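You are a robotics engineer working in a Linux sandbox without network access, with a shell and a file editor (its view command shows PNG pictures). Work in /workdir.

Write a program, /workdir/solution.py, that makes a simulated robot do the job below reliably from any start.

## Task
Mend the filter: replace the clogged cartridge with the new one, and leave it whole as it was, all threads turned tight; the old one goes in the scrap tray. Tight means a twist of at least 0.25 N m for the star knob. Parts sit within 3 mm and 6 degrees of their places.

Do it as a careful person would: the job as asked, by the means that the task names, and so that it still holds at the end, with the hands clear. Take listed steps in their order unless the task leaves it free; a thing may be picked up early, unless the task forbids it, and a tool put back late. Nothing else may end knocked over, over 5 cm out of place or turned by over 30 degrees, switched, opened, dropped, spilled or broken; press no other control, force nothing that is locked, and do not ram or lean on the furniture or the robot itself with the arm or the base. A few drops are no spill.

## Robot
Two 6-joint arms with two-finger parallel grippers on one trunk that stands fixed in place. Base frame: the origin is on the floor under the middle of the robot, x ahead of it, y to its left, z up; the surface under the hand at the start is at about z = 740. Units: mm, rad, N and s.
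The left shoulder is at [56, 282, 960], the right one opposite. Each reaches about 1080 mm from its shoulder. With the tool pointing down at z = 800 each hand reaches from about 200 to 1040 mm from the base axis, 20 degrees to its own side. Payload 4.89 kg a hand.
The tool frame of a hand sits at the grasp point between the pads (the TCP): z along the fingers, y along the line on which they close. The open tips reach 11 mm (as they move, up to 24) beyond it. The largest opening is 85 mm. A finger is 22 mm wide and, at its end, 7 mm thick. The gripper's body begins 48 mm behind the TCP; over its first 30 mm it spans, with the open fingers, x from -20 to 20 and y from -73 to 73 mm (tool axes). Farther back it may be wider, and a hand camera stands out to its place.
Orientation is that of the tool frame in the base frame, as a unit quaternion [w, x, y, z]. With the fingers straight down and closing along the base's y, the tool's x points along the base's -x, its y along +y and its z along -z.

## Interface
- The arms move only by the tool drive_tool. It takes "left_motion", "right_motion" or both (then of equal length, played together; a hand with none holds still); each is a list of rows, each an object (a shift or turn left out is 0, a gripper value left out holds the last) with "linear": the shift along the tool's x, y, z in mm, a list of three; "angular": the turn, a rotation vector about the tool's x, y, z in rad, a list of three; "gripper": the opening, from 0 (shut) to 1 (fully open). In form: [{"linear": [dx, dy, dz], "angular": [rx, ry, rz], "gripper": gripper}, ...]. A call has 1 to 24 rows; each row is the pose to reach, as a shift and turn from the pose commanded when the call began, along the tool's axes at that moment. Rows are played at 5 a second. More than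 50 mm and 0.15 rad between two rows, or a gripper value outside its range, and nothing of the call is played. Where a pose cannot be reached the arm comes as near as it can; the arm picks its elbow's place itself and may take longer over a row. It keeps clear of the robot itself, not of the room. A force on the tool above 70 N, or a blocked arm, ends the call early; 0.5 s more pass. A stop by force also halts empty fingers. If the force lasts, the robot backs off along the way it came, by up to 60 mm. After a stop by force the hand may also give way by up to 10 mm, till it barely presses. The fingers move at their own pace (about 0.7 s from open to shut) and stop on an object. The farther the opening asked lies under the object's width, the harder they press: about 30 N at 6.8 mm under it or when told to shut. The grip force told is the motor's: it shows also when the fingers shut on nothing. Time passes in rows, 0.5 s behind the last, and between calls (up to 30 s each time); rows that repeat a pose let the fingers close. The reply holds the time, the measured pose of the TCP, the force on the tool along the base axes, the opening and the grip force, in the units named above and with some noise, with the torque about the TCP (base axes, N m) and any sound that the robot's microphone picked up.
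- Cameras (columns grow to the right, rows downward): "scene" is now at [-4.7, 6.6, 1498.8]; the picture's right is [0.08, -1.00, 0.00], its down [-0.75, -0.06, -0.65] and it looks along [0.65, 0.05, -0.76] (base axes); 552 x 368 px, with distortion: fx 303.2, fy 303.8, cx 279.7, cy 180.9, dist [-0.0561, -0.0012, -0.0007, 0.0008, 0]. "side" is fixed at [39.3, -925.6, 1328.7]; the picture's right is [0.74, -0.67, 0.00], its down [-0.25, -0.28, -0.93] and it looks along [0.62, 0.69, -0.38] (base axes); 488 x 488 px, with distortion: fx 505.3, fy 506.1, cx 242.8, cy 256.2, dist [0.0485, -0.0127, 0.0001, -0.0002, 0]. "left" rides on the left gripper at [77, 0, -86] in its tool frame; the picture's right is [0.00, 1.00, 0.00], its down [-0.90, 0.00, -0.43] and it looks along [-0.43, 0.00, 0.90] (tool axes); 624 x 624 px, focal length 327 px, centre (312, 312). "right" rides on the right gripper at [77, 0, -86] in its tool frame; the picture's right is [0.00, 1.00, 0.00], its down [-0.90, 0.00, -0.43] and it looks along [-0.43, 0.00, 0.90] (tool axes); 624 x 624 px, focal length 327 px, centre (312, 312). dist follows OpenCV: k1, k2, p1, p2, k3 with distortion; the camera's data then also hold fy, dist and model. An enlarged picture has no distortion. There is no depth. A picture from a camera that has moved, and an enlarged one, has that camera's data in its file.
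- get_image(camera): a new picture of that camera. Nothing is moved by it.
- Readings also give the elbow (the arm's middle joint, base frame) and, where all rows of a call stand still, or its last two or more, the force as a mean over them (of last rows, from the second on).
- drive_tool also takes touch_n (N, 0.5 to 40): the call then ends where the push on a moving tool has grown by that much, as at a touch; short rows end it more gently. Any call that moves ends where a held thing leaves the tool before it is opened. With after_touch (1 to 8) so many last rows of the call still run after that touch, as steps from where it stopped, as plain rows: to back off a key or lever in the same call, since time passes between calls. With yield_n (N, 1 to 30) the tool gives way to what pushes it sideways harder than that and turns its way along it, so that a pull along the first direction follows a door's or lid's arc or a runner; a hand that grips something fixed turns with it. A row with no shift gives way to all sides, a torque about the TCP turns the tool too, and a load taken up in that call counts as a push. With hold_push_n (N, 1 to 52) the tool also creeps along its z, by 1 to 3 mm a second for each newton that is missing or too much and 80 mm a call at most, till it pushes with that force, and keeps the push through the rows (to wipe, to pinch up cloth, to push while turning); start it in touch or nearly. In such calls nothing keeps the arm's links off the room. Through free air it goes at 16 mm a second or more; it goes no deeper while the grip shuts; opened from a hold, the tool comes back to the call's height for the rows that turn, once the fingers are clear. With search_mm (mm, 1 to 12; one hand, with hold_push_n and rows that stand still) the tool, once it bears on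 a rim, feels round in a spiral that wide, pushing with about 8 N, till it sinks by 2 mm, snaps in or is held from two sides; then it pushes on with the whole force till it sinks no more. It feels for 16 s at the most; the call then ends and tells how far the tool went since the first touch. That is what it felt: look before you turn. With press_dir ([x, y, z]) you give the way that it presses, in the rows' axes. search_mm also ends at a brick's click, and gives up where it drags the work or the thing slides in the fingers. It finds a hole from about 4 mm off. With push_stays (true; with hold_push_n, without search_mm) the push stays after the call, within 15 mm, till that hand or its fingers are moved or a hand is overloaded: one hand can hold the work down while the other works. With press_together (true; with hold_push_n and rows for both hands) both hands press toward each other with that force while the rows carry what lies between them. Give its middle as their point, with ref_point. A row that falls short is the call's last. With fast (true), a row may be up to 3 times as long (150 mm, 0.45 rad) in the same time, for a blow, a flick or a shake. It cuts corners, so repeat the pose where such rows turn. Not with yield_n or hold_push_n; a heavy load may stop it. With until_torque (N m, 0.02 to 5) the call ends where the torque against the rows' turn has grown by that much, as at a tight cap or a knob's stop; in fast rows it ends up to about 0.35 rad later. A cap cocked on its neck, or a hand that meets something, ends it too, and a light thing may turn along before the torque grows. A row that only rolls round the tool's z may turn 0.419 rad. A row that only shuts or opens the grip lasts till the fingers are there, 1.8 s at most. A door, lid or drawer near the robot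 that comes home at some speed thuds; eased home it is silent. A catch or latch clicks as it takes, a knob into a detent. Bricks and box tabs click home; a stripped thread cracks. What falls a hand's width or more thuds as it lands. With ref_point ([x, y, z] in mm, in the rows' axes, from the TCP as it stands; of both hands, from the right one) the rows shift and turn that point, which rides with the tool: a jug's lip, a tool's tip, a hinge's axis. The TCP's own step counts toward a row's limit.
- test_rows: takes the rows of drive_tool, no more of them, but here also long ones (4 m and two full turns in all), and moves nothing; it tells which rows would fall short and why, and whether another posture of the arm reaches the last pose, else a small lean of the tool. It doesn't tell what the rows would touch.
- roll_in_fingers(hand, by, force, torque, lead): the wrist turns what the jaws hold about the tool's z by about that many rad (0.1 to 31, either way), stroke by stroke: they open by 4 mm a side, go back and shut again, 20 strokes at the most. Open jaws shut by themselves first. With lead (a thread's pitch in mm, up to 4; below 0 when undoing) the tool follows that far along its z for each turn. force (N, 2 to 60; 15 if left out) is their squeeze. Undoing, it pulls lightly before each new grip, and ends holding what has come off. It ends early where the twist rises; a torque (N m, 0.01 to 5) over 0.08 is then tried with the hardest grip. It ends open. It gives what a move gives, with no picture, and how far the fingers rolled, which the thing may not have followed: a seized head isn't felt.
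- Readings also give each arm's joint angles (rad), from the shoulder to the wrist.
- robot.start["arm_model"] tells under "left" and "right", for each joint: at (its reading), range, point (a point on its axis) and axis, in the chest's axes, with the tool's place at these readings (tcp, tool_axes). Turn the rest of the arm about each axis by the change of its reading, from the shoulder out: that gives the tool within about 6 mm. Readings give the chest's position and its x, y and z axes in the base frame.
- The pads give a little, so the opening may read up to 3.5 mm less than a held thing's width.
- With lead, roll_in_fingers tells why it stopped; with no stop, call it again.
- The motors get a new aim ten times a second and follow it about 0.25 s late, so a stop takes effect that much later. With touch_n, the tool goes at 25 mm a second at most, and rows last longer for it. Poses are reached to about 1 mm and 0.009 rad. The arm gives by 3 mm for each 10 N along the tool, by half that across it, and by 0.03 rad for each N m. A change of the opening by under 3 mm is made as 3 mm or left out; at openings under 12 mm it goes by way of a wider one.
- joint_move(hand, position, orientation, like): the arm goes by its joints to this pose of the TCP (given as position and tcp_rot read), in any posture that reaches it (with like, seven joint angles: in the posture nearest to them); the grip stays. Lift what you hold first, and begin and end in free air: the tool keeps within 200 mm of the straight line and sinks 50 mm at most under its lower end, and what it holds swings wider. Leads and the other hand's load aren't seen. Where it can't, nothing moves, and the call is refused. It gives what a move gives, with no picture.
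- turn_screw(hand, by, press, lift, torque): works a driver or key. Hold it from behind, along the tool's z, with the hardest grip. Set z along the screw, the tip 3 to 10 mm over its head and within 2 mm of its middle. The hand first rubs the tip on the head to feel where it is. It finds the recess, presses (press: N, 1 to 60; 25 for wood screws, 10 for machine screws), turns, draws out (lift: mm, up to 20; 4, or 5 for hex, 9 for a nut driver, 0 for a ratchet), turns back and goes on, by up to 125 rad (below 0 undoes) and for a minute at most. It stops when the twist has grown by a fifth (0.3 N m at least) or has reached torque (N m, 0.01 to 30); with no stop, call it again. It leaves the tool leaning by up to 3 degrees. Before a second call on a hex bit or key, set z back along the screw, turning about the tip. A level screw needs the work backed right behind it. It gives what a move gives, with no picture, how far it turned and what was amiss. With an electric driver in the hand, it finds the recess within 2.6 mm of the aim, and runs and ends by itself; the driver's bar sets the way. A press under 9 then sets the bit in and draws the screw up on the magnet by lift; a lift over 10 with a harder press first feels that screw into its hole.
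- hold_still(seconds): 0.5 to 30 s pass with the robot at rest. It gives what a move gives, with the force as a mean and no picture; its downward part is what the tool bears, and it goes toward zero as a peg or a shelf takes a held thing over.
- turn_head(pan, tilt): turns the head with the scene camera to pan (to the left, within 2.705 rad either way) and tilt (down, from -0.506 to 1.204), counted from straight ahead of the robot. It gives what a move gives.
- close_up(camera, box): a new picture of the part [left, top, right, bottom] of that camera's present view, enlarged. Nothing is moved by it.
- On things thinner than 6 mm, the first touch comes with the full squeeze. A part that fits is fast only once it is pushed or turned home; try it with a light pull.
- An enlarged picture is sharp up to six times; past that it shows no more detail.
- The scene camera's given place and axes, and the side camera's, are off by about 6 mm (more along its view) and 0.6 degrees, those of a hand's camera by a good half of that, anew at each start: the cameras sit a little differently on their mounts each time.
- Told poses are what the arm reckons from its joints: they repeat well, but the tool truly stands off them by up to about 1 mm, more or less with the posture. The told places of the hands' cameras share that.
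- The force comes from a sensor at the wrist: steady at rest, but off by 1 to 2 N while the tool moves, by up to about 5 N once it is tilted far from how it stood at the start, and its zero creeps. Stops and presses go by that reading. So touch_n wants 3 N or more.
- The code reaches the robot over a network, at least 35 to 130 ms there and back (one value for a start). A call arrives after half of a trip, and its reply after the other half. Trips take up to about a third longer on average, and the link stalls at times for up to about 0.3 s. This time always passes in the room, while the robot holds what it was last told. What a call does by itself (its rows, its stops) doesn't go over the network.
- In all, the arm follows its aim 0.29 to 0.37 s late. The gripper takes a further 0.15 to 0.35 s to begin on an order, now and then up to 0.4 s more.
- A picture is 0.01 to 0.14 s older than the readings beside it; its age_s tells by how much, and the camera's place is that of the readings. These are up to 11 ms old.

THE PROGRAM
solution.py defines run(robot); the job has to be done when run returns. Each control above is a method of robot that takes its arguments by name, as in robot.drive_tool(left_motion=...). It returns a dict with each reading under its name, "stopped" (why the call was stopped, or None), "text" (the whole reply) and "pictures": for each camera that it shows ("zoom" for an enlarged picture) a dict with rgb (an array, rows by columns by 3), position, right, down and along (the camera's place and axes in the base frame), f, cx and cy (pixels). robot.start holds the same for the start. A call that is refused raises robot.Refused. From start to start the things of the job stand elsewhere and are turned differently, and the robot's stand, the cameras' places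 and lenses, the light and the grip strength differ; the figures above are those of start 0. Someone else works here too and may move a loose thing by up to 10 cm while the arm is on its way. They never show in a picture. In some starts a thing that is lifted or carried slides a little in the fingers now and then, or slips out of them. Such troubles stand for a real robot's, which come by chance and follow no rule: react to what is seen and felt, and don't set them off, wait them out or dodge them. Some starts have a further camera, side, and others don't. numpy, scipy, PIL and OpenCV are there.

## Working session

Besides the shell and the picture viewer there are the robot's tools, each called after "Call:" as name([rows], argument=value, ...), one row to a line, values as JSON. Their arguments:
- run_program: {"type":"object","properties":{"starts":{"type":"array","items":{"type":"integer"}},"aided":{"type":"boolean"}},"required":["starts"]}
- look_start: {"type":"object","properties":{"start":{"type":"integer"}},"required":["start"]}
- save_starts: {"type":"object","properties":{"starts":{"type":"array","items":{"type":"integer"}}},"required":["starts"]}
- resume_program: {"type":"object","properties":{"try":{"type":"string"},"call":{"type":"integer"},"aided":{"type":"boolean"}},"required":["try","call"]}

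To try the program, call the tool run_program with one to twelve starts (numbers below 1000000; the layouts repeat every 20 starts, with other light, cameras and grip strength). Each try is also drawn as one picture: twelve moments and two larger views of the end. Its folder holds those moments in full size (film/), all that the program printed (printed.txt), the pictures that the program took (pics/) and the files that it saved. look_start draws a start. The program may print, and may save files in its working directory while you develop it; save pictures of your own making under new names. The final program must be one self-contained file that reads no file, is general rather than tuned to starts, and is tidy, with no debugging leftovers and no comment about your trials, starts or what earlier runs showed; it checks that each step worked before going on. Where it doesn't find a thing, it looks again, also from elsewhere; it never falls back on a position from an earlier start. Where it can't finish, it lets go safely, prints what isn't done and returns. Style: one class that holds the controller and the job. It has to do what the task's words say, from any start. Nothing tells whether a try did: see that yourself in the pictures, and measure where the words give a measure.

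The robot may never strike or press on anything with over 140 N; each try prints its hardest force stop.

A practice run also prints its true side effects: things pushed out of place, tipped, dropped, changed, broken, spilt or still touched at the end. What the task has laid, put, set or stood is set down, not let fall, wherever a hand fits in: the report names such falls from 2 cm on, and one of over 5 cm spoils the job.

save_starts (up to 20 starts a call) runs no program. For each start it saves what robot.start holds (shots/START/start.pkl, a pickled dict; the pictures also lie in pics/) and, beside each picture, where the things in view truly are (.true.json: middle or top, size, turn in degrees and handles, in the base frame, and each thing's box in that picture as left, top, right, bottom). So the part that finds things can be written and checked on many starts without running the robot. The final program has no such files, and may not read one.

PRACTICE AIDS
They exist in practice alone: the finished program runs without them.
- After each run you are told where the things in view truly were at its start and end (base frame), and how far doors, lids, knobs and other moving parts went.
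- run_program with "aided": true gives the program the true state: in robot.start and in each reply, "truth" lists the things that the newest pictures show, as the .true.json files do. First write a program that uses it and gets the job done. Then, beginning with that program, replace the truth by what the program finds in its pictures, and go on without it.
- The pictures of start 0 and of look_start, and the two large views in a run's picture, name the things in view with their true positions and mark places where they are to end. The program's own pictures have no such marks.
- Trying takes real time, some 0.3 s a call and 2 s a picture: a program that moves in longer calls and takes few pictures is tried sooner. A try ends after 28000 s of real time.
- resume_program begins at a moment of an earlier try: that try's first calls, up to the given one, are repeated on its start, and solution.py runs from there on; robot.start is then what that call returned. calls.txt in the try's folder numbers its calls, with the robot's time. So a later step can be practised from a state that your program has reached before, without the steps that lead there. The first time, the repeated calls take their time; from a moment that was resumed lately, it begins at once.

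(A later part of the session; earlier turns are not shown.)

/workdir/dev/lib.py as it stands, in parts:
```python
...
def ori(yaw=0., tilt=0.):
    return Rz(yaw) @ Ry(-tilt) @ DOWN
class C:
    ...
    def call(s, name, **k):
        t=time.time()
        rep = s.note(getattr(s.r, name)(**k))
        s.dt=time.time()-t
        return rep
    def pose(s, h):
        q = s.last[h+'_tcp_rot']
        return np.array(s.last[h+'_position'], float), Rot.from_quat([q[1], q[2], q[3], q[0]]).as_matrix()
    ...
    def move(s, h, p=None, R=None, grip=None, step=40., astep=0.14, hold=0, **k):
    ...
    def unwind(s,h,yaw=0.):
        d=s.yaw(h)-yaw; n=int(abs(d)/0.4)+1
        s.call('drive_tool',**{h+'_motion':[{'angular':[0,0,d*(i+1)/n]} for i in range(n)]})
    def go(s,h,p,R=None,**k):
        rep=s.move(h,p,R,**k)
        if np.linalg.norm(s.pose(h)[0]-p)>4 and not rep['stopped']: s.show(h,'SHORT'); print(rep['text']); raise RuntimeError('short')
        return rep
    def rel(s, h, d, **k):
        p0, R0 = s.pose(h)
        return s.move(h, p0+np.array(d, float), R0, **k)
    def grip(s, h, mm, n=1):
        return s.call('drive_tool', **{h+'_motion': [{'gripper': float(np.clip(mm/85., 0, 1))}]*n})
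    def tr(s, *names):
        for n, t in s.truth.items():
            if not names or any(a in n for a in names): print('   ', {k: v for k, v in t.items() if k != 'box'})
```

View /workdir/pics/m.png

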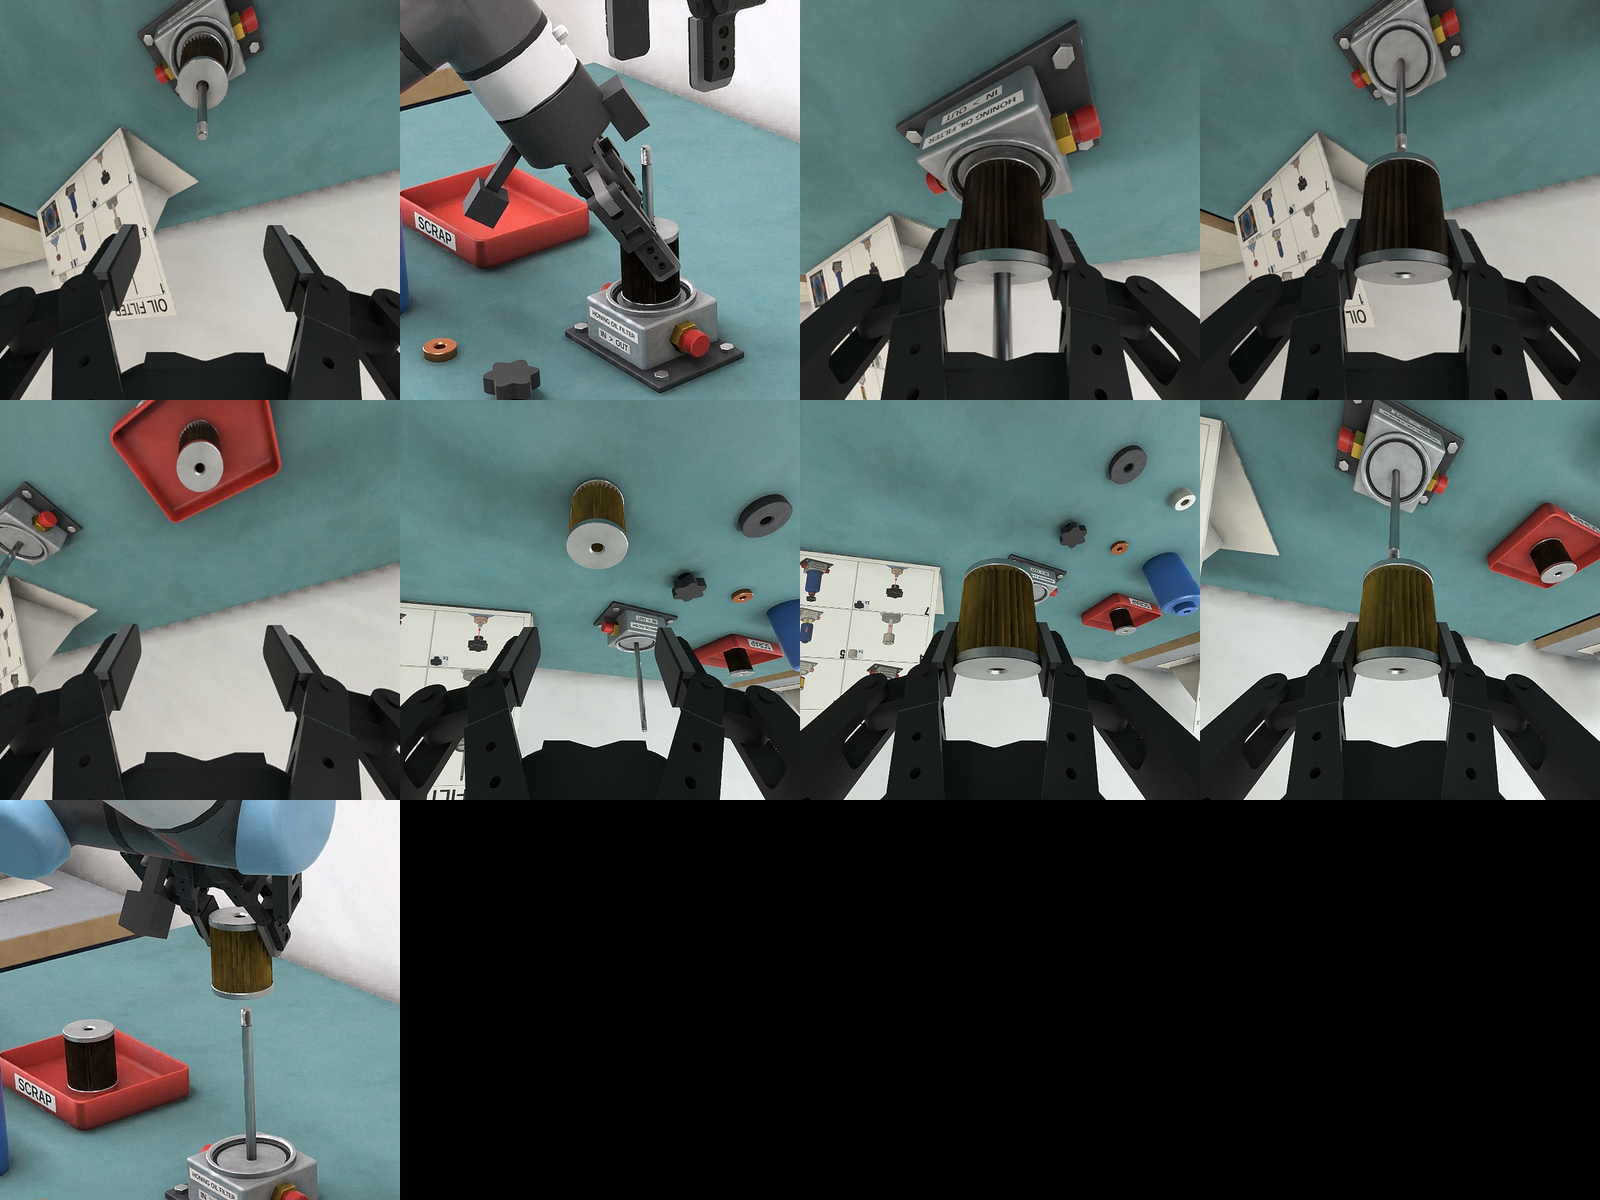

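```bash
cd /workdir; cat > dev/e1.py <<'EOF'
def sh(c,h,tag,name):
    l=c.last; t=[t for n,t in c.truth.items() if name in n][0]
    print(tag,l['t'],l[h+'_position'],'F',l[h+'_contact_force'],'T',l[h+'_ft_torque'],'w',l[h+'_gripper_width'],bool(l['stopped']),t['centre'],t['tilt'],t['yaw'])
def put(c,h,name,x,y,zg,zfoot,zseat,op,dx=0):
    R=ori()
    c.go(h,[x,y,zg+130],R,grip=op/85); c.call('get_image',camera=h); c.go(h,[x,y,zg],R,step=15); c.grip(h,0)
    off=zg-740
    c.go(h,[x,y,920+off],R); c.go(h,[690+dx,-50,920+off],R); c.call('get_image',camera=h)
    c.go(h,[690+dx,-50,zseat+off+5],R,step=5,touch_n=15); sh(c,h,'in',name)
    c.go(h,[690+dx,-50,zseat+off-5],R,step=1,touch_n=5); sh(c,h,'seat',name)
    if 'knob' in name: return
    c.grip(h,op); c.go(h,[690,-50,980],R); sh(c,h,'out',name)
def run(robot):
    c = C(robot); h='right'
    c.call('hold_still', seconds=0.5)
    R=ori(0.4,0.55)
    c.go(h,[690,-50,842],R,step=5,touch_n=15); sh(c,h,'in','new')
    c.go(h,[690,-50,830],R,step=1,touch_n=5); sh(c,h,'in','new')
    c.grip(h,70); c.go(h,[690,-50,980],R);  sh(c,h,'out','new')
    c.go(h,[600,-50,980],ori())
    put(c,h,'magnet',460,-50,765,740,842,55,1.5)
    put(c,h,'sleeve',460,51,765,740,854,40,-1.5)
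    put(c,h,'bowl',560,160,828,740,784,85,1.5)
    put(c,h,'collar',559,52,764,740,890,45,1.5)
    put(c,h,'knob',560,-50,773,740,907,55,1)
EOF
cat dev/lib.py dev/e1.py > solution.py
```

```text
(no output)
```

Call:
resume_program(try="runs/008_start0", call=134, aided=true)

```text
start 0: the program ran to its end; ended at 471 s after 60 calls; force stops 0; side effects: of knob is still touched; picture: runs/009_start0/film.png
truly, at the start (base frame, mm): new cartridge middle [509.0, -194.0, 769.0], turned -63.0 degrees; filter bowl middle [690.0, -50.0, 837.0], turned -90.0 degrees; sealing collar middle [690.0, -50.0, 894.0], turned -90.0 degrees; star knob middle [690.0, -50.0, 911.0], turned -90.0 degrees; scrap top [720.0, 230.0, 744.0], turned -90.0 degrees; scrap tray middle [720.0, 230.0, 755.0], turned -90.0 degrees
truly, at the end (base frame, mm): new cartridge middle [690.0, -49.0, 813.0], turned -63.0 degrees; swarf magnet middle [690.0, -50.0, 848.0], turned -90.0 degrees; spacer sleeve middle [689.0, -50.0, 863.0], turned -91.0 degrees; filter bowl middle [690.0, -50.0, 837.0], turned -90.0 degrees; sealing collar middle [690.0, -50.0, 894.0], turned -90.0 degrees; star knob middle [691.0, -50.0, 921.0], turned -89.0 degrees; clogged cartridge middle [719.0, 230.0, 773.0], turned -90.0 degrees; scrap top [720.0, 230.0, 744.0], turned -90.0 degrees; scrap tray middle [720.0, 230.0, 755.0], turned -90.0 degrees; leaflet middle [872.0, -406.0, 873.0], turned -77.0 degrees
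in 377.2 [690.0, -50.1, 843.1] F [-2.3, -9.3, 1.0] T [-0.15, 0.1, 0.03] w 45.5 False [690.0, -49.0, 821.0] 0 -63.0
in 380.3 [690.1, -50.2, 835.3] F [0.9, -0.9, 0.7] T [-0.01, -0.02, 0.01] w 45.5 True [690.0, -49.0, 813.0] 0 -63.0
out 383.2 [690.2, -49.5, 980.1] F [0.7, -0.2, -1.0] T [0.04, 0.01, 0.0] w 70.8 False [690.0, -49.0, 813.0] 0 -63.0
in 398.7 [690.2, -50.5, 872.3] F [-3.7, -1.8, 1.4] T [0.0, 0.07, 0.0] w 38.0 False [690.0, -50.0, 853.0] 2 -90.0
seat 400.5 [690.2, -50.4, 868.0] F [-3.4, -1.1, -0.4] T [-0.03, 0.05, -0.01] w 38.0 True [690.0, -50.0, 849.0] 2 -90.0
out 403.0 [690.3, -50.4, 979.6] F [0.4, 0.3, -0.7] T [-0.06, 0.06, -0.01] w 55.1 False [690.0, -50.0, 848.0] 0 -90.0
in 416.3 [688.9, -50.3, 883.9] F [2.2, -1.8, 0.7] T [-0.05, 0.06, 0.01] w 22.0 False [690.0, -50.0, 868.0] 1 -90.0
seat 418.8 [689.1, -50.3, 879.3] F [0.7, -0.3, 0.7] T [-0.04, -0.03, -0.01] w 22.0 True [690.0, -50.0, 864.0] 0 -90.0
out 421.3 [690.6, -50.4, 979.8] F [0.3, -0.1, -0.2] T [0.02, 0.03, -0.01] w 40.0 False [689.0, -50.0, 863.0] 0 -91.0
in 438.5 [691.6, -50.4, 877.4] F [0.5, 0.5, -1.7] T [-0.05, 0.06, 0.01] w 60.0 False [691.0, -50.0, 842.0] 0 -90.0
seat 440.9 [691.4, -50.4, 872.0] F [0.3, -0.6, 0.2] T [0.01, 0.1, 0.02] w 60.0 True [691.0, -50.0, 837.0] 0 -90.0
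out 443.6 [690.1, -50.8, 980.2] F [0.3, 0.0, -0.1] T [0.02, 0.03, 0.0] w 85.3 False [690.0, -50.0, 837.0] 0 -90.0
in 455.1 [690.4, -50.4, 919.6] F [-3.4, -0.9, 1.1] T [-0.08, 0.14, 0.0] w 26.1 False [691.0, -50.0, 899.0] 2 -89.0
seat 456.6 [690.4, -50.4, 919.0] F [-3.2, -0.9, 0.5] T [0.02, 0.12, 0.01] w 26.1 True [691.0, -50.0, 899.0] 2 -89.0
out 459.1 [690.5, -50.1, 979.7] F [0.5, -0.2, -0.3] T [0.04, 0.07, 0.0] w 44.7 False [690.0, -50.0, 894.0] 0 -90.0
in 469.2 [690.0, -49.3, 945.8] F [0.1, -0.2, -0.2] T [0.04, 0.02, 0.02] w 40.3 False [691.0, -49.0, 926.0] 0 -89.0
seat 471.4 [690.3, -50.7, 941.6] F [0.2, 0.0, 0.4] T [-0.01, 0.08, 0.01] w 40.3 True [691.0, -50.0, 921.0] 0 -89.0
```

```bash
cd /workdir; cat > dev/e1.py <<'EOF'
def sh(c,h,tag,name='knob'):
    l=c.last; t=[t for n,t in c.truth.items() if name in n][0]
    print(tag,l['t'],l[h+'_position'],l[h+'_joint angles'][6],'F',l[h+'_contact_force'],'T',l[h+'_ft_torque'],'w',l[h+'_gripper_width'],(l['stopped'] or '')[:50],t['centre'],t['tilt'],t['yaw'], l['text'].split('head pan')[1][24:], round(c.dt,1))
def roll(c,h,a,dz=0,step=0.41,**k):
    n=int(abs(a)/step)+1
    return c.call('drive_tool',**{h+'_motion':[{'angular':[0,0,a*(i+1)/n],'linear':[0,0,dz*(i+1)/n]} for i in range(n)]},**k)
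def run(robot):
    c = C(robot); h='right'
    c.call('get_image',camera=h)
    c.call('hold_still', seconds=0.5); sh(c,h,'0')
    roll(c,h,-2.9,hold_push_n=4); sh(c,h,'back')
    roll(c,h,2.6,hold_push_n=4); sh(c,h,'fwd')
    roll(c,h,2.6,hold_push_n=4); sh(c,h,'fwd')
    c.rel(h,[0,0,3],step=0.5,touch_n=4); sh(c,h,'pull')
    for i in range(10):
        c.grip(h,52)
        p,R=c.pose(h)
        roll(c,h,-5.236+(0.52 if i==0 else 0)); 
        c.grip(h,0); sh(c,h,'grip')
        rep=roll(c,h,5.236,dz=1.04,until_torque=0.15); sh(c,h,'turn')
        if rep['stopped']: break
    for i in range(8):
        roll(c,h,0.03); sh(c,h,'more')
        if abs(c.last[h+'_ft_torque'][2])>0.6: break
    c.call('hold_still', seconds=1); sh(c,h,'0')
EOF
cat dev/lib.py dev/e1.py > solution.py; tail -1 runs/009_start0/calls.txt
```

```text
194 471.4 s drive_tool
```

Call:
resume_program(try="runs/009_start0", call=194, aided=true)

```text
start 0: the program ran to its end; ended at 558 s after 43 calls; force stops 0; side effects: of knob is still touched; picture: runs/010_start0/film.png
truly, at the start (base frame, mm): new cartridge middle [509.0, -194.0, 769.0], turned -63.0 degrees; filter bowl middle [690.0, -50.0, 837.0], turned -90.0 degrees; sealing collar middle [690.0, -50.0, 894.0], turned -90.0 degrees; star knob middle [690.0, -50.0, 911.0], turned -90.0 degrees; scrap top [720.0, 230.0, 744.0], turned -90.0 degrees; scrap tray middle [720.0, 230.0, 755.0], turned -90.0 degrees
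truly, at the end (base frame, mm): new cartridge middle [690.0, -49.0, 813.0], turned -63.0 degrees; swarf magnet middle [690.0, -50.0, 848.0], turned -90.0 degrees; spacer sleeve middle [689.0, -50.0, 863.0], turned -91.0 degrees; filter bowl middle [690.0, -50.0, 837.0], turned -90.0 degrees; sealing collar middle [690.0, -50.0, 894.0], turned -90.0 degrees; star knob middle [690.0, -50.0, 911.0], turned -87.0 degrees; clogged cartridge middle [719.0, 230.0, 773.0], turned -90.0 degrees; scrap top [720.0, 230.0, 744.0], turned -90.0 degrees; scrap tray middle [720.0, 230.0, 755.0], turned -90.0 degrees; leaflet middle [872.0, -406.0, 873.0], turned -77.0 degrees
.3
grip 508.2 [691.1, -51.2, 934.4] -2.176 F [0.4, 0.3, -0.4] T [-0.06, 0.04, 0.01] w 40.3  [690.0, -50.0, 915.0] 0 127.0  0.6
turn 511.5 [691.1, -50.6, 933.5] 3.067 F [0.9, 2.8, -0.1] T [-0.12, -0.19, 0.05] w 40.3  [690.0, -50.0, 914.0] 0 -173.0  1.3
grip 518.2 [691.3, -51.2, 933.4] -2.178 F [0.3, -0.1, 0.0] T [0.02, 0.04, 0.0] w 40.3  [690.0, -50.0, 914.0] 0 -173.0  0.6
turn 521.5 [691.3, -50.3, 932.2] 3.058 F [0.2, 3.1, 0.2] T [-0.09, -0.25, 0.04] w 40.3  [690.0, -50.0, 913.0] 0 -113.0  1.4
grip 528.2 [691.1, -51.2, 932.2] -2.18 F [0.4, 0.2, 0.0] T [-0.04, 0.02, 0.03] w 40.3  [690.0, -50.0, 913.0] 0 -113.0  0.8
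turn 531.5 [691.1, -50.5, 931.0] 3.065 F [0.2, 3.0, -0.2] T [-0.07, -0.18, 0.04] w 40.3  [690.0, -50.0, 912.0] 0 -54.0  2.0
grip 538.2 [691.1, -51.3, 931.2] -2.175 F [0.1, 0.0, 0.0] T [0.01, 0.04, -0.01] w 40.3  [690.0, -50.0, 912.0] 0 -53.0  0.9
turn 541.5 [691.0, -50.5, 930.5] 3.06 F [-0.1, 2.4, -0.3] T [-0.03, -0.3, 0.04] w 40.3  [690.0, -50.0, 911.0] 0 7.0  2.0
grip 548.2 [691.1, -51.1, 930.3] -2.175 F [0.2, 0.2, 0.0] T [0.0, 0.03, 0.01] w 40.3  [690.0, -50.0, 911.0] 0 7.0  0.9
turn 549.8 [689.7, -51.6, 930.0] -0.672 F [-3.7, 2.0, 1.6] T [-0.25, -0.07, -0.19] w 40.3 stopped in row 6 (right hand): the torque grew by  [690.0, -50.0, 911.0] 0 -79.0 topped in row 6 (right hand): the torque grew by the amount asked; the commanded pose is now the measured one 1.1
more 550.7 [689.8, -51.7, 930.0] -0.712 F [-3.5, -0.2, 1.8] T [-0.28, -0.13, 0.25] w 40.3  [690.0, -50.0, 911.0] 0 -77.0  0.5
more 551.6 [689.7, -51.6, 930.0] -0.682 F [-2.2, 1.3, 0.8] T [-0.05, 0.23, 0.26] w 40.3  [690.0, -50.0, 911.0] 0 -79.0  0.5
more 552.5 [689.7, -51.6, 929.9] -0.653 F [2.6, 0.0, 0.0] T [0.28, 0.46, 0.12] w 40.3  [690.0, -50.0, 911.0] 0 -80.0  0.5
more 553.4 [689.7, -51.7, 929.8] -0.625 F [-3.1, 0.2, 0.9] T [-0.33, -0.36, 0.28] w 40.3  [690.0, -50.0, 911.0] 0 -82.0  0.5
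more 554.2 [689.6, -51.6, 929.7] -0.595 F [3.8, -1.2, -0.1] T [0.17, 0.06, 0.3] w 40.3  [690.0, -50.0, 911.0] 0 -83.0  0.5
more 555.1 [689.6, -51.7, 929.6] -0.567 F [0.9, 0.3, 0.2] T [0.29, 0.48, 0.34] w 40.3  [690.0, -50.0, 911.0] 0 -85.0  0.5
more 556.0 [689.6, -51.6, 929.5] -0.536 F [0.0, 0.3, 0.3] T [0.27, 0.45, 0.28] w 40.3  [690.0, -50.0, 911.0] 0 -86.0  0.5
more 556.9 [689.7, -51.6, 929.6] -0.506 F [-1.2, 0.6, 1.5] T [0.2, 0.45, 0.4] w 40.3  [690.0, -50.0, 911.0] 0 -87.0  0.5
0 558.5 [689.7, -51.7, 929.4] -0.496 F [3.6, -1.3, 0.2] T [0.14, -0.05, 0.04] w 40.3  [690.0, -50.0, 911.0] 0 -87.0  0.7
```

```bash
cd /workdir; d=$(ls -d runs/* | tail -1); cat $d/printed.txt | head -22
```

```text
0 472.5 [690.2, -50.4, 941.6] 0.347 F [-0.1, -0.3, 0.0] T [0.01, 0.06, 0.01] w 40.3  [691.0, -50.0, 921.0] 0 -89.0  0.4
back 474.9 [690.4, -50.7, 935.9] -2.543 F [-2.3, -2.5, 3.3] T [-0.04, 0.04, -0.55] w 40.0  [690.0, -50.0, 918.0] 0 -61.0  1.0
fwd 477.1 [690.5, -50.8, 935.4] 0.044 F [0.3, -0.6, 2.4] T [0.02, 0.07, 0.04] w 40.0  [690.0, -50.0, 918.0] 0 151.0  0.9
fwd 479.2 [690.2, -50.7, 934.7] 2.651 F [0.3, -2.6, 3.4] T [-0.01, 0.06, 0.03] w 40.0  [690.0, -50.0, 917.0] 0 1.0  0.9
pull 481.3 [690.2, -50.7, 934.7] 2.649 F [0.9, -2.2, -1.3] T [-0.08, 0.03, -0.04] w 40.0  [690.0, -50.0, 917.0] 0 1.0  0.7
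grip 487.8 [690.1, -50.6, 936.5] -2.072 F [-0.8, -1.6, 0.5] T [-0.05, 0.09, 0.01] w 40.3  [690.0, -50.0, 917.0] 0 2.0  0.7
turn 491.1 [690.1, -51.1, 935.6] 3.067 F [-2.3, -1.4, 0.2] T [-0.15, 0.18, 0.03] w 40.3  [690.0, -50.0, 916.0] 0 67.0  1.3
grip 498.0 [691.2, -51.1, 935.5] -2.175 F [0.3, 0.0, -0.2] T [0.0, 0.05, 0.03] w 40.3  [690.0, -50.0, 916.0] 0 67.0  0.6
turn 501.3 [691.1, -50.3, 934.6] 3.061 F [0.0, 2.6, 0.1] T [-0.17, -0.27, 0.05] w 40.3  [690.0, -50.0, 915.0] 0 127.0  1.3
grip 508.2 [691.1, -51.2, 934.4] -2.176 F [0.4, 0.3, -0.4] T [-0.06, 0.04, 0.01] w 40.3  [690.0, -50.0, 915.0] 0 127.0  0.6
turn 511.5 [691.1, -50.6, 933.5] 3.067 F [0.9, 2.8, -0.1] T [-0.12, -0.19, 0.05] w 40.3  [690.0, -50.0, 914.0] 0 -173.0  1.3
grip 518.2 [691.3, -51.2, 933.4] -2.178 F [0.3, -0.1, 0.0] T [0.02, 0.04, 0.0] w 40.3  [690.0, -50.0, 914.0] 0 -173.0  0.6
turn 521.5 [691.3, -50.3, 932.2] 3.058 F [0.2, 3.1, 0.2] T [-0.09, -0.25, 0.04] w 40.3  [690.0, -50.0, 913.0] 0 -113.0  1.4
grip 528.2 [691.1, -51.2, 932.2] -2.18 F [0.4, 0.2, 0.0] T [-0.04, 0.02, 0.03] w 40.3  [690.0, -50.0, 913.0] 0 -113.0  0.8
turn 531.5 [691.1, -50.5, 931.0] 3.065 F [0.2, 3.0, -0.2] T [-0.07, -0.18, 0.04] w 40.3  [690.0, -50.0, 912.0] 0 -54.0  2.0
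grip 538.2 [691.1, -51.3, 931.2] -2.175 F [0.1, 0.0, 0.0] T [0.01, 0.04, -0.01] w 40.3  [690.0, -50.0, 912.0] 0 -53.0  0.9
turn 541.5 [691.0, -50.5, 930.5] 3.06 F [-0.1, 2.4, -0.3] T [-0.03, -0.3, 0.04] w 40.3  [690.0, -50.0, 911.0] 0 7.0  2.0
grip 548.2 [691.1, -51.1, 930.3] -2.175 F [0.2, 0.2, 0.0] T [0.0, 0.03, 0.01] w 40.3  [690.0, -50.0, 911.0] 0 7.0  0.9
turn 549.8 [689.7, -51.6, 930.0] -0.672 F [-3.7, 2.0, 1.6] T [-0.25, -0.07, -0.19] w 40.3 stopped in row 6 (right hand): the torque grew by  [690.0, -50.0, 911.0] 0 -79.0 topped in row 6 (right hand): the torque grew by the amount asked; the commanded pose is now the measured one 1.1
more 550.7 [689.8, -51.7, 930.0] -0.712 F [-3.5, -0.2, 1.8] T [-0.28, -0.13, 0.25] w 40.3  [690.0, -50.0, 911.0] 0 -77.0  0.5
more 551.6 [689.7, -51.6, 930.0] -0.682 F [-2.2, 1.3, 0.8] T [-0.05, 0.23, 0.26] w 40.3  [690.0, -50.0, 911.0] 0 -79.0  0.5
more 552.5 [689.7, -51.6, 929.9] -0.653 F [2.6, 0.0, 0.0] T [0.28, 0.46, 0.12] w 40.3  [690.0, -50.0, 911.0] 0 -80.0  0.5
```

```bash
cd /workdir; cat > dev/e1.py <<'EOF'
def sh(c,h,tag,name='knob'):
    l=c.last; t=[t for n,t in c.truth.items() if name in n][0]
    print(tag,l['t'],l[h+'_position'],l[h+'_joint angles'][6],'F',l[h+'_contact_force'],'T',l[h+'_ft_torque'],'w',l[h+'_gripper_width'],l[h+'_grasp_force'],t['centre'],t['tilt'],t['yaw'], l['text'].split('head pan')[1][24:].replace('\n',';'), round(c.dt,1))
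def run(robot):
    c = C(robot); h='right'
    c.call('get_image',camera=h)
    c.call('hold_still', seconds=0.5); sh(c,h,'0')
    for tq in [0.1,0.25,0.35,0.45,0.6,0.9,1.5]:
        c.call('roll_in_fingers',hand=h,by=6,force=20,lead=1.25,torque=tq); sh(c,h,str(tq))
EOF
cat dev/lib.py dev/e1.py > solution.py; grep -n "548\." runs/010_start0/calls.txt
```

```text
227:227 548.2 s drive_tool
```

Call:
resume_program(try="runs/010_start0", call=227, aided=true)

```text
start 0: the program ran to its end; ended at 674 s after 9 calls; force stops 0; side effects: none; picture: runs/011_start0/film.png
truly, at the start (base frame, mm): new cartridge middle [509.0, -194.0, 769.0], turned -63.0 degrees; filter bowl middle [690.0, -50.0, 837.0], turned -90.0 degrees; sealing collar middle [690.0, -50.0, 894.0], turned -90.0 degrees; star knob middle [690.0, -50.0, 911.0], turned -90.0 degrees; scrap top [720.0, 230.0, 744.0], turned -90.0 degrees; scrap tray middle [720.0, 230.0, 755.0], turned -90.0 degrees
truly, at the end (base frame, mm): filter bowl middle [690.0, -50.0, 837.0], turned -90.0 degrees; sealing collar middle [690.0, -50.0, 894.0], turned -90.0 degrees; star knob middle [690.0, -50.0, 911.0], turned -120.0 degrees; clogged cartridge middle [719.0, 230.0, 773.0], turned -90.0 degrees; scrap top [720.0, 230.0, 744.0], turned -90.0 degrees; scrap tray middle [720.0, 230.0, 755.0], turned -90.0 degrees; leaflet middle [872.0, -406.0, 873.0], turned -77.0 degrees
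0 549.3 [691.0, -51.3, 930.4] -2.175 F [0.0, 0.3, 0.0] T [-0.04, 0.01, 0.01] w 40.3 29.8 [690.0, -50.0, 911.0] 0 7.0  0.5
0.1 565.0 [690.6, -50.4, 930.2] -0.81 F [0.3, 0.3, -0.2] T [-0.03, 0.06, -0.01] w 60.0 0.1 [690.0, -50.0, 911.0] 0 -73.0 ingers rolled: 1.065;strokes: 3;stopped: the twist at the wrist rose to the torque asked for 5.6
0.25 577.8 [690.6, -50.4, 930.4] -0.719 F [0.1, 0.3, 0.2] T [-0.03, 0.0, 0.0] w 60.0 0.2 [690.0, -50.0, 911.0] 0 -79.0 ingers rolled: 0.0;strokes: 2;stopped: the twist at the wrist rose to the torque asked for 4.1
0.35 591.2 [690.7, -50.5, 929.9] -0.532 F [0.0, 0.3, 0.2] T [-0.05, 0.02, 0.01] w 60.0 0.1 [690.0, -50.0, 911.0] 0 -91.0 ingers rolled: 0.122;strokes: 2;stopped: the twist at the wrist rose to the torque asked for 4.3
0.45 604.8 [690.7, -50.5, 929.1] -0.421 F [0.2, 0.2, 0.2] T [-0.03, 0.01, 0.01] w 60.0 0.0 [690.0, -50.0, 911.0] 0 -98.0 ingers rolled: 0.0;strokes: 2;stopped: the twist at the wrist rose to the torque asked for 4.2
0.6 619.2 [690.8, -50.7, 929.1] 0.059 F [-0.3, 0.2, 0.0] T [-0.01, -0.05, 0.01] w 60.0 0.1 [690.0, -50.0, 911.0] 0 -105.0 ingers rolled: 0.436;strokes: 2;stopped: the twist at the wrist rose to the torque asked for 4.5
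0.9 632.6 [691.1, -50.8, 928.9] 0.218 F [0.0, 0.2, 0.3] T [-0.04, 0.01, -0.01] w 55.1 0.1 [690.0, -50.0, 911.0] 0 -115.0 ingers rolled: 0.0;strokes: 2;stopped: the twist at the wrist rose to the torque asked for 4.0
1.5 673.6 [690.2, -51.7, 928.4] -0.126 F [0.1, 0.2, 0.2] T [-0.04, 0.01, -0.01] w 56.0 0.0 [690.0, -50.0, 911.0] 0 -120.0 ingers rolled: 6.004;strokes: 5 12.2
```

```bash
cd /workdir; cat > dev/e1.py <<'EOF'
class J(C):
    held=None
    def T(s,name): return [t for n,t in s.truth.items() if name in n][0]
    def call(s,name,**k):
        old={n:t.get('centre') for n,t in s.truth.items()}
        rep=C.call(s,name,**k)
        extra=rep['text'].split('head pan')[1][24:].replace('\n',';') if 'head pan' in rep['text'] else ''
        if s.held and 't' in rep:
            h,n,ref=s.held; t=s.T(n); p,R=s.pose(h); o=np.array(t['centre'])-p
            if np.linalg.norm(o-ref)>1.8 or t['tilt']>2 or 'sound' in extra:
                print('  INHAND',n,s.last['t'],name,'p',p,'d',o-ref,'tilt',t['tilt'],'w',s.last[h+'_gripper_width'],s.last[h+'_grasp_force'],extra[:150],rep['stopped'])
        for n,t in s.truth.items():
            if old.get(n) and not (s.held and s.held[1] in n) and np.linalg.norm(np.subtract(old[n],t['centre']))>4 and name!='roll_in_fingers':
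                print('  MOVED',s.last['t'],name,n,old[n],t['centre'],t['tilt'],extra[:100])
        return rep
    def look(s,h): s.call('get_image',camera=h)
    def pick(s,h,n,dz,op,R,hi=None):
        for i in range(3):
            t=s.T(n); x,y,_=t['centre']; z=t['foot_top_z'][0]+dz
            s.go(h,[x,y,max(s.pose(h)[0][2],960)],R,grip=op/85); s.go(h,[x,y,max(z+70,880)],R); s.look(h)
            t=s.T(n)
            if np.hypot(t['centre'][0]-x,t['centre'][1]-y)<3: break
        if t['tilt']>10: raise RuntimeError('tilted '+n)
        s.go(h,[x,y,z],R,step=15); s.grip(h,0); print('pick',n,s.last['t'],s.last[h+'_gripper_width'],s.last[h+'_grasp_force'])
        s.held=(h,n,np.array(s.T(n)['centre'])-s.pose(h)[0]); s.dz=dz
        s.go(h,[x,y,925+dz],R,step=25)
    def check(s,h):
        if s.last[h+'_gripper_width']<10:
            s.call('hold_still',seconds=3); s.call('get_image',camera='scene'); s.look(h); print('LOST',s.held[1],s.T(s.held[1])); raise RuntimeError('lost')
    def put(s,h,x,y,zf,op,R,rod=False):
        n=s.held[1]
        s.check(h); s.go(h,[x,y,s.pose(h)[0][2]],R); s.check(h)
        if rod:
            s.look(h); t=s.T(n); p=s.pose(h)[0]; x+=p[0]-t['centre'][0]; y+=p[1]-t['centre'][1]; s.go(h,[x,y,p[2]],R)
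        s.go(h,[x,y,zf+s.dz+8],R,step=5 if rod else 30,**({'touch_n':15} if rod else {})); s.check(h)
        s.move(h,[x,y,zf+s.dz-8],R,step=2,touch_n=8 if rod else 4)
        print('put',n,s.last['t'],s.T(n)['centre'],s.T(n)['tilt'])
        if n=='knob' and rod: s.held=None; return
        s.grip(h,op); s.held=None; s.go(h,[x,y,980],R)
def run(robot):
    c = J(robot); h='right'; R=ori()
    fx,fy,_=c.T('bowl')['centre']
    c.go(h,[fx,fy,960],R,grip=.7); c.look(h); c.go(h,[fx,fy,928],R,step=15)
    for i in range(6):
        rep = c.call('roll_in_fingers', hand=h, by=-31, force=20, lead=-1.25)
        print(rep['text'].split('head pan')[1][24:].replace('\n',';'), c.dt)
        if rep[h+'_grasp_force']>3: break
    c.held=(h,'knob',np.array(c.T('knob')['centre'])-c.pose(h)[0]); c.dz=c.pose(h)[0][2]-c.T('knob')['foot_top_z'][0]
    c.rel(h,[0,0,30],step=10); c.unwind(h)
    c.put(h,560,-50,740,60,R)
    c.pick(h,'collar',24,45,R); c.put(h,560,50,740,45,R)
    c.pick(h,'bowl',88,85,R); c.put(h,560,160,740,85,R)
    c.go(h,[fx,fy,980],R); c.look(h)
    c.pick(h,'sleeve',25,40,R); c.put(h,460,50,740,40,R)
    c.pick(h,'magnet',25,52,R); c.put(h,460,-50,740,55,R)
    c.go('right',[500,-330,1100],ori())
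    Rl=ori(-0.5,0.55)
    c.pick('left','clogged',51,70,Rl); c.put('left',fx+30,fy+280,744,70,Rl)
    c.go('left',[550,350,1100],ori())
    Rr=ori(0.4,0.55); c.look(h)
    c.pick(h,'new',51,70,Rr); c.put(h,fx,fy,784,70,Rr,True)
    c.pick(h,'magnet',25,52,R); c.put(h,fx,fy,842,52,R,True)
    c.pick(h,'sleeve',25,40,R); c.put(h,fx,fy,854,40,R,True)
    c.pick(h,'bowl',88,85,R); c.put(h,fx,fy,784,85,R,True)
    c.pick(h,'collar',24,45,R); c.put(h,fx,fy,890,45,R,True)
    c.pick(h,'knob',30,60,R); c.put(h,fx,fy,907,60,R,True)
    n=6; c.call('drive_tool',right_motion=[{'angular':[0,0,0.4*(i+1)]} for i in range(n)],hold_push_n=4)
    for i in range(6):
        rep=c.call('roll_in_fingers',hand=h,by=31,force=20,lead=1.25,torque=0.5)
        print(rep['text'].split('head pan')[1][24:].replace('\n',';'), c.dt)
        if rep['stopped']: break
    c.rel(h,[0,0,80]); c.tr('knob')
EOF
cat dev/lib.py dev/e1.py > solution.py
```

```text
(no output)
```

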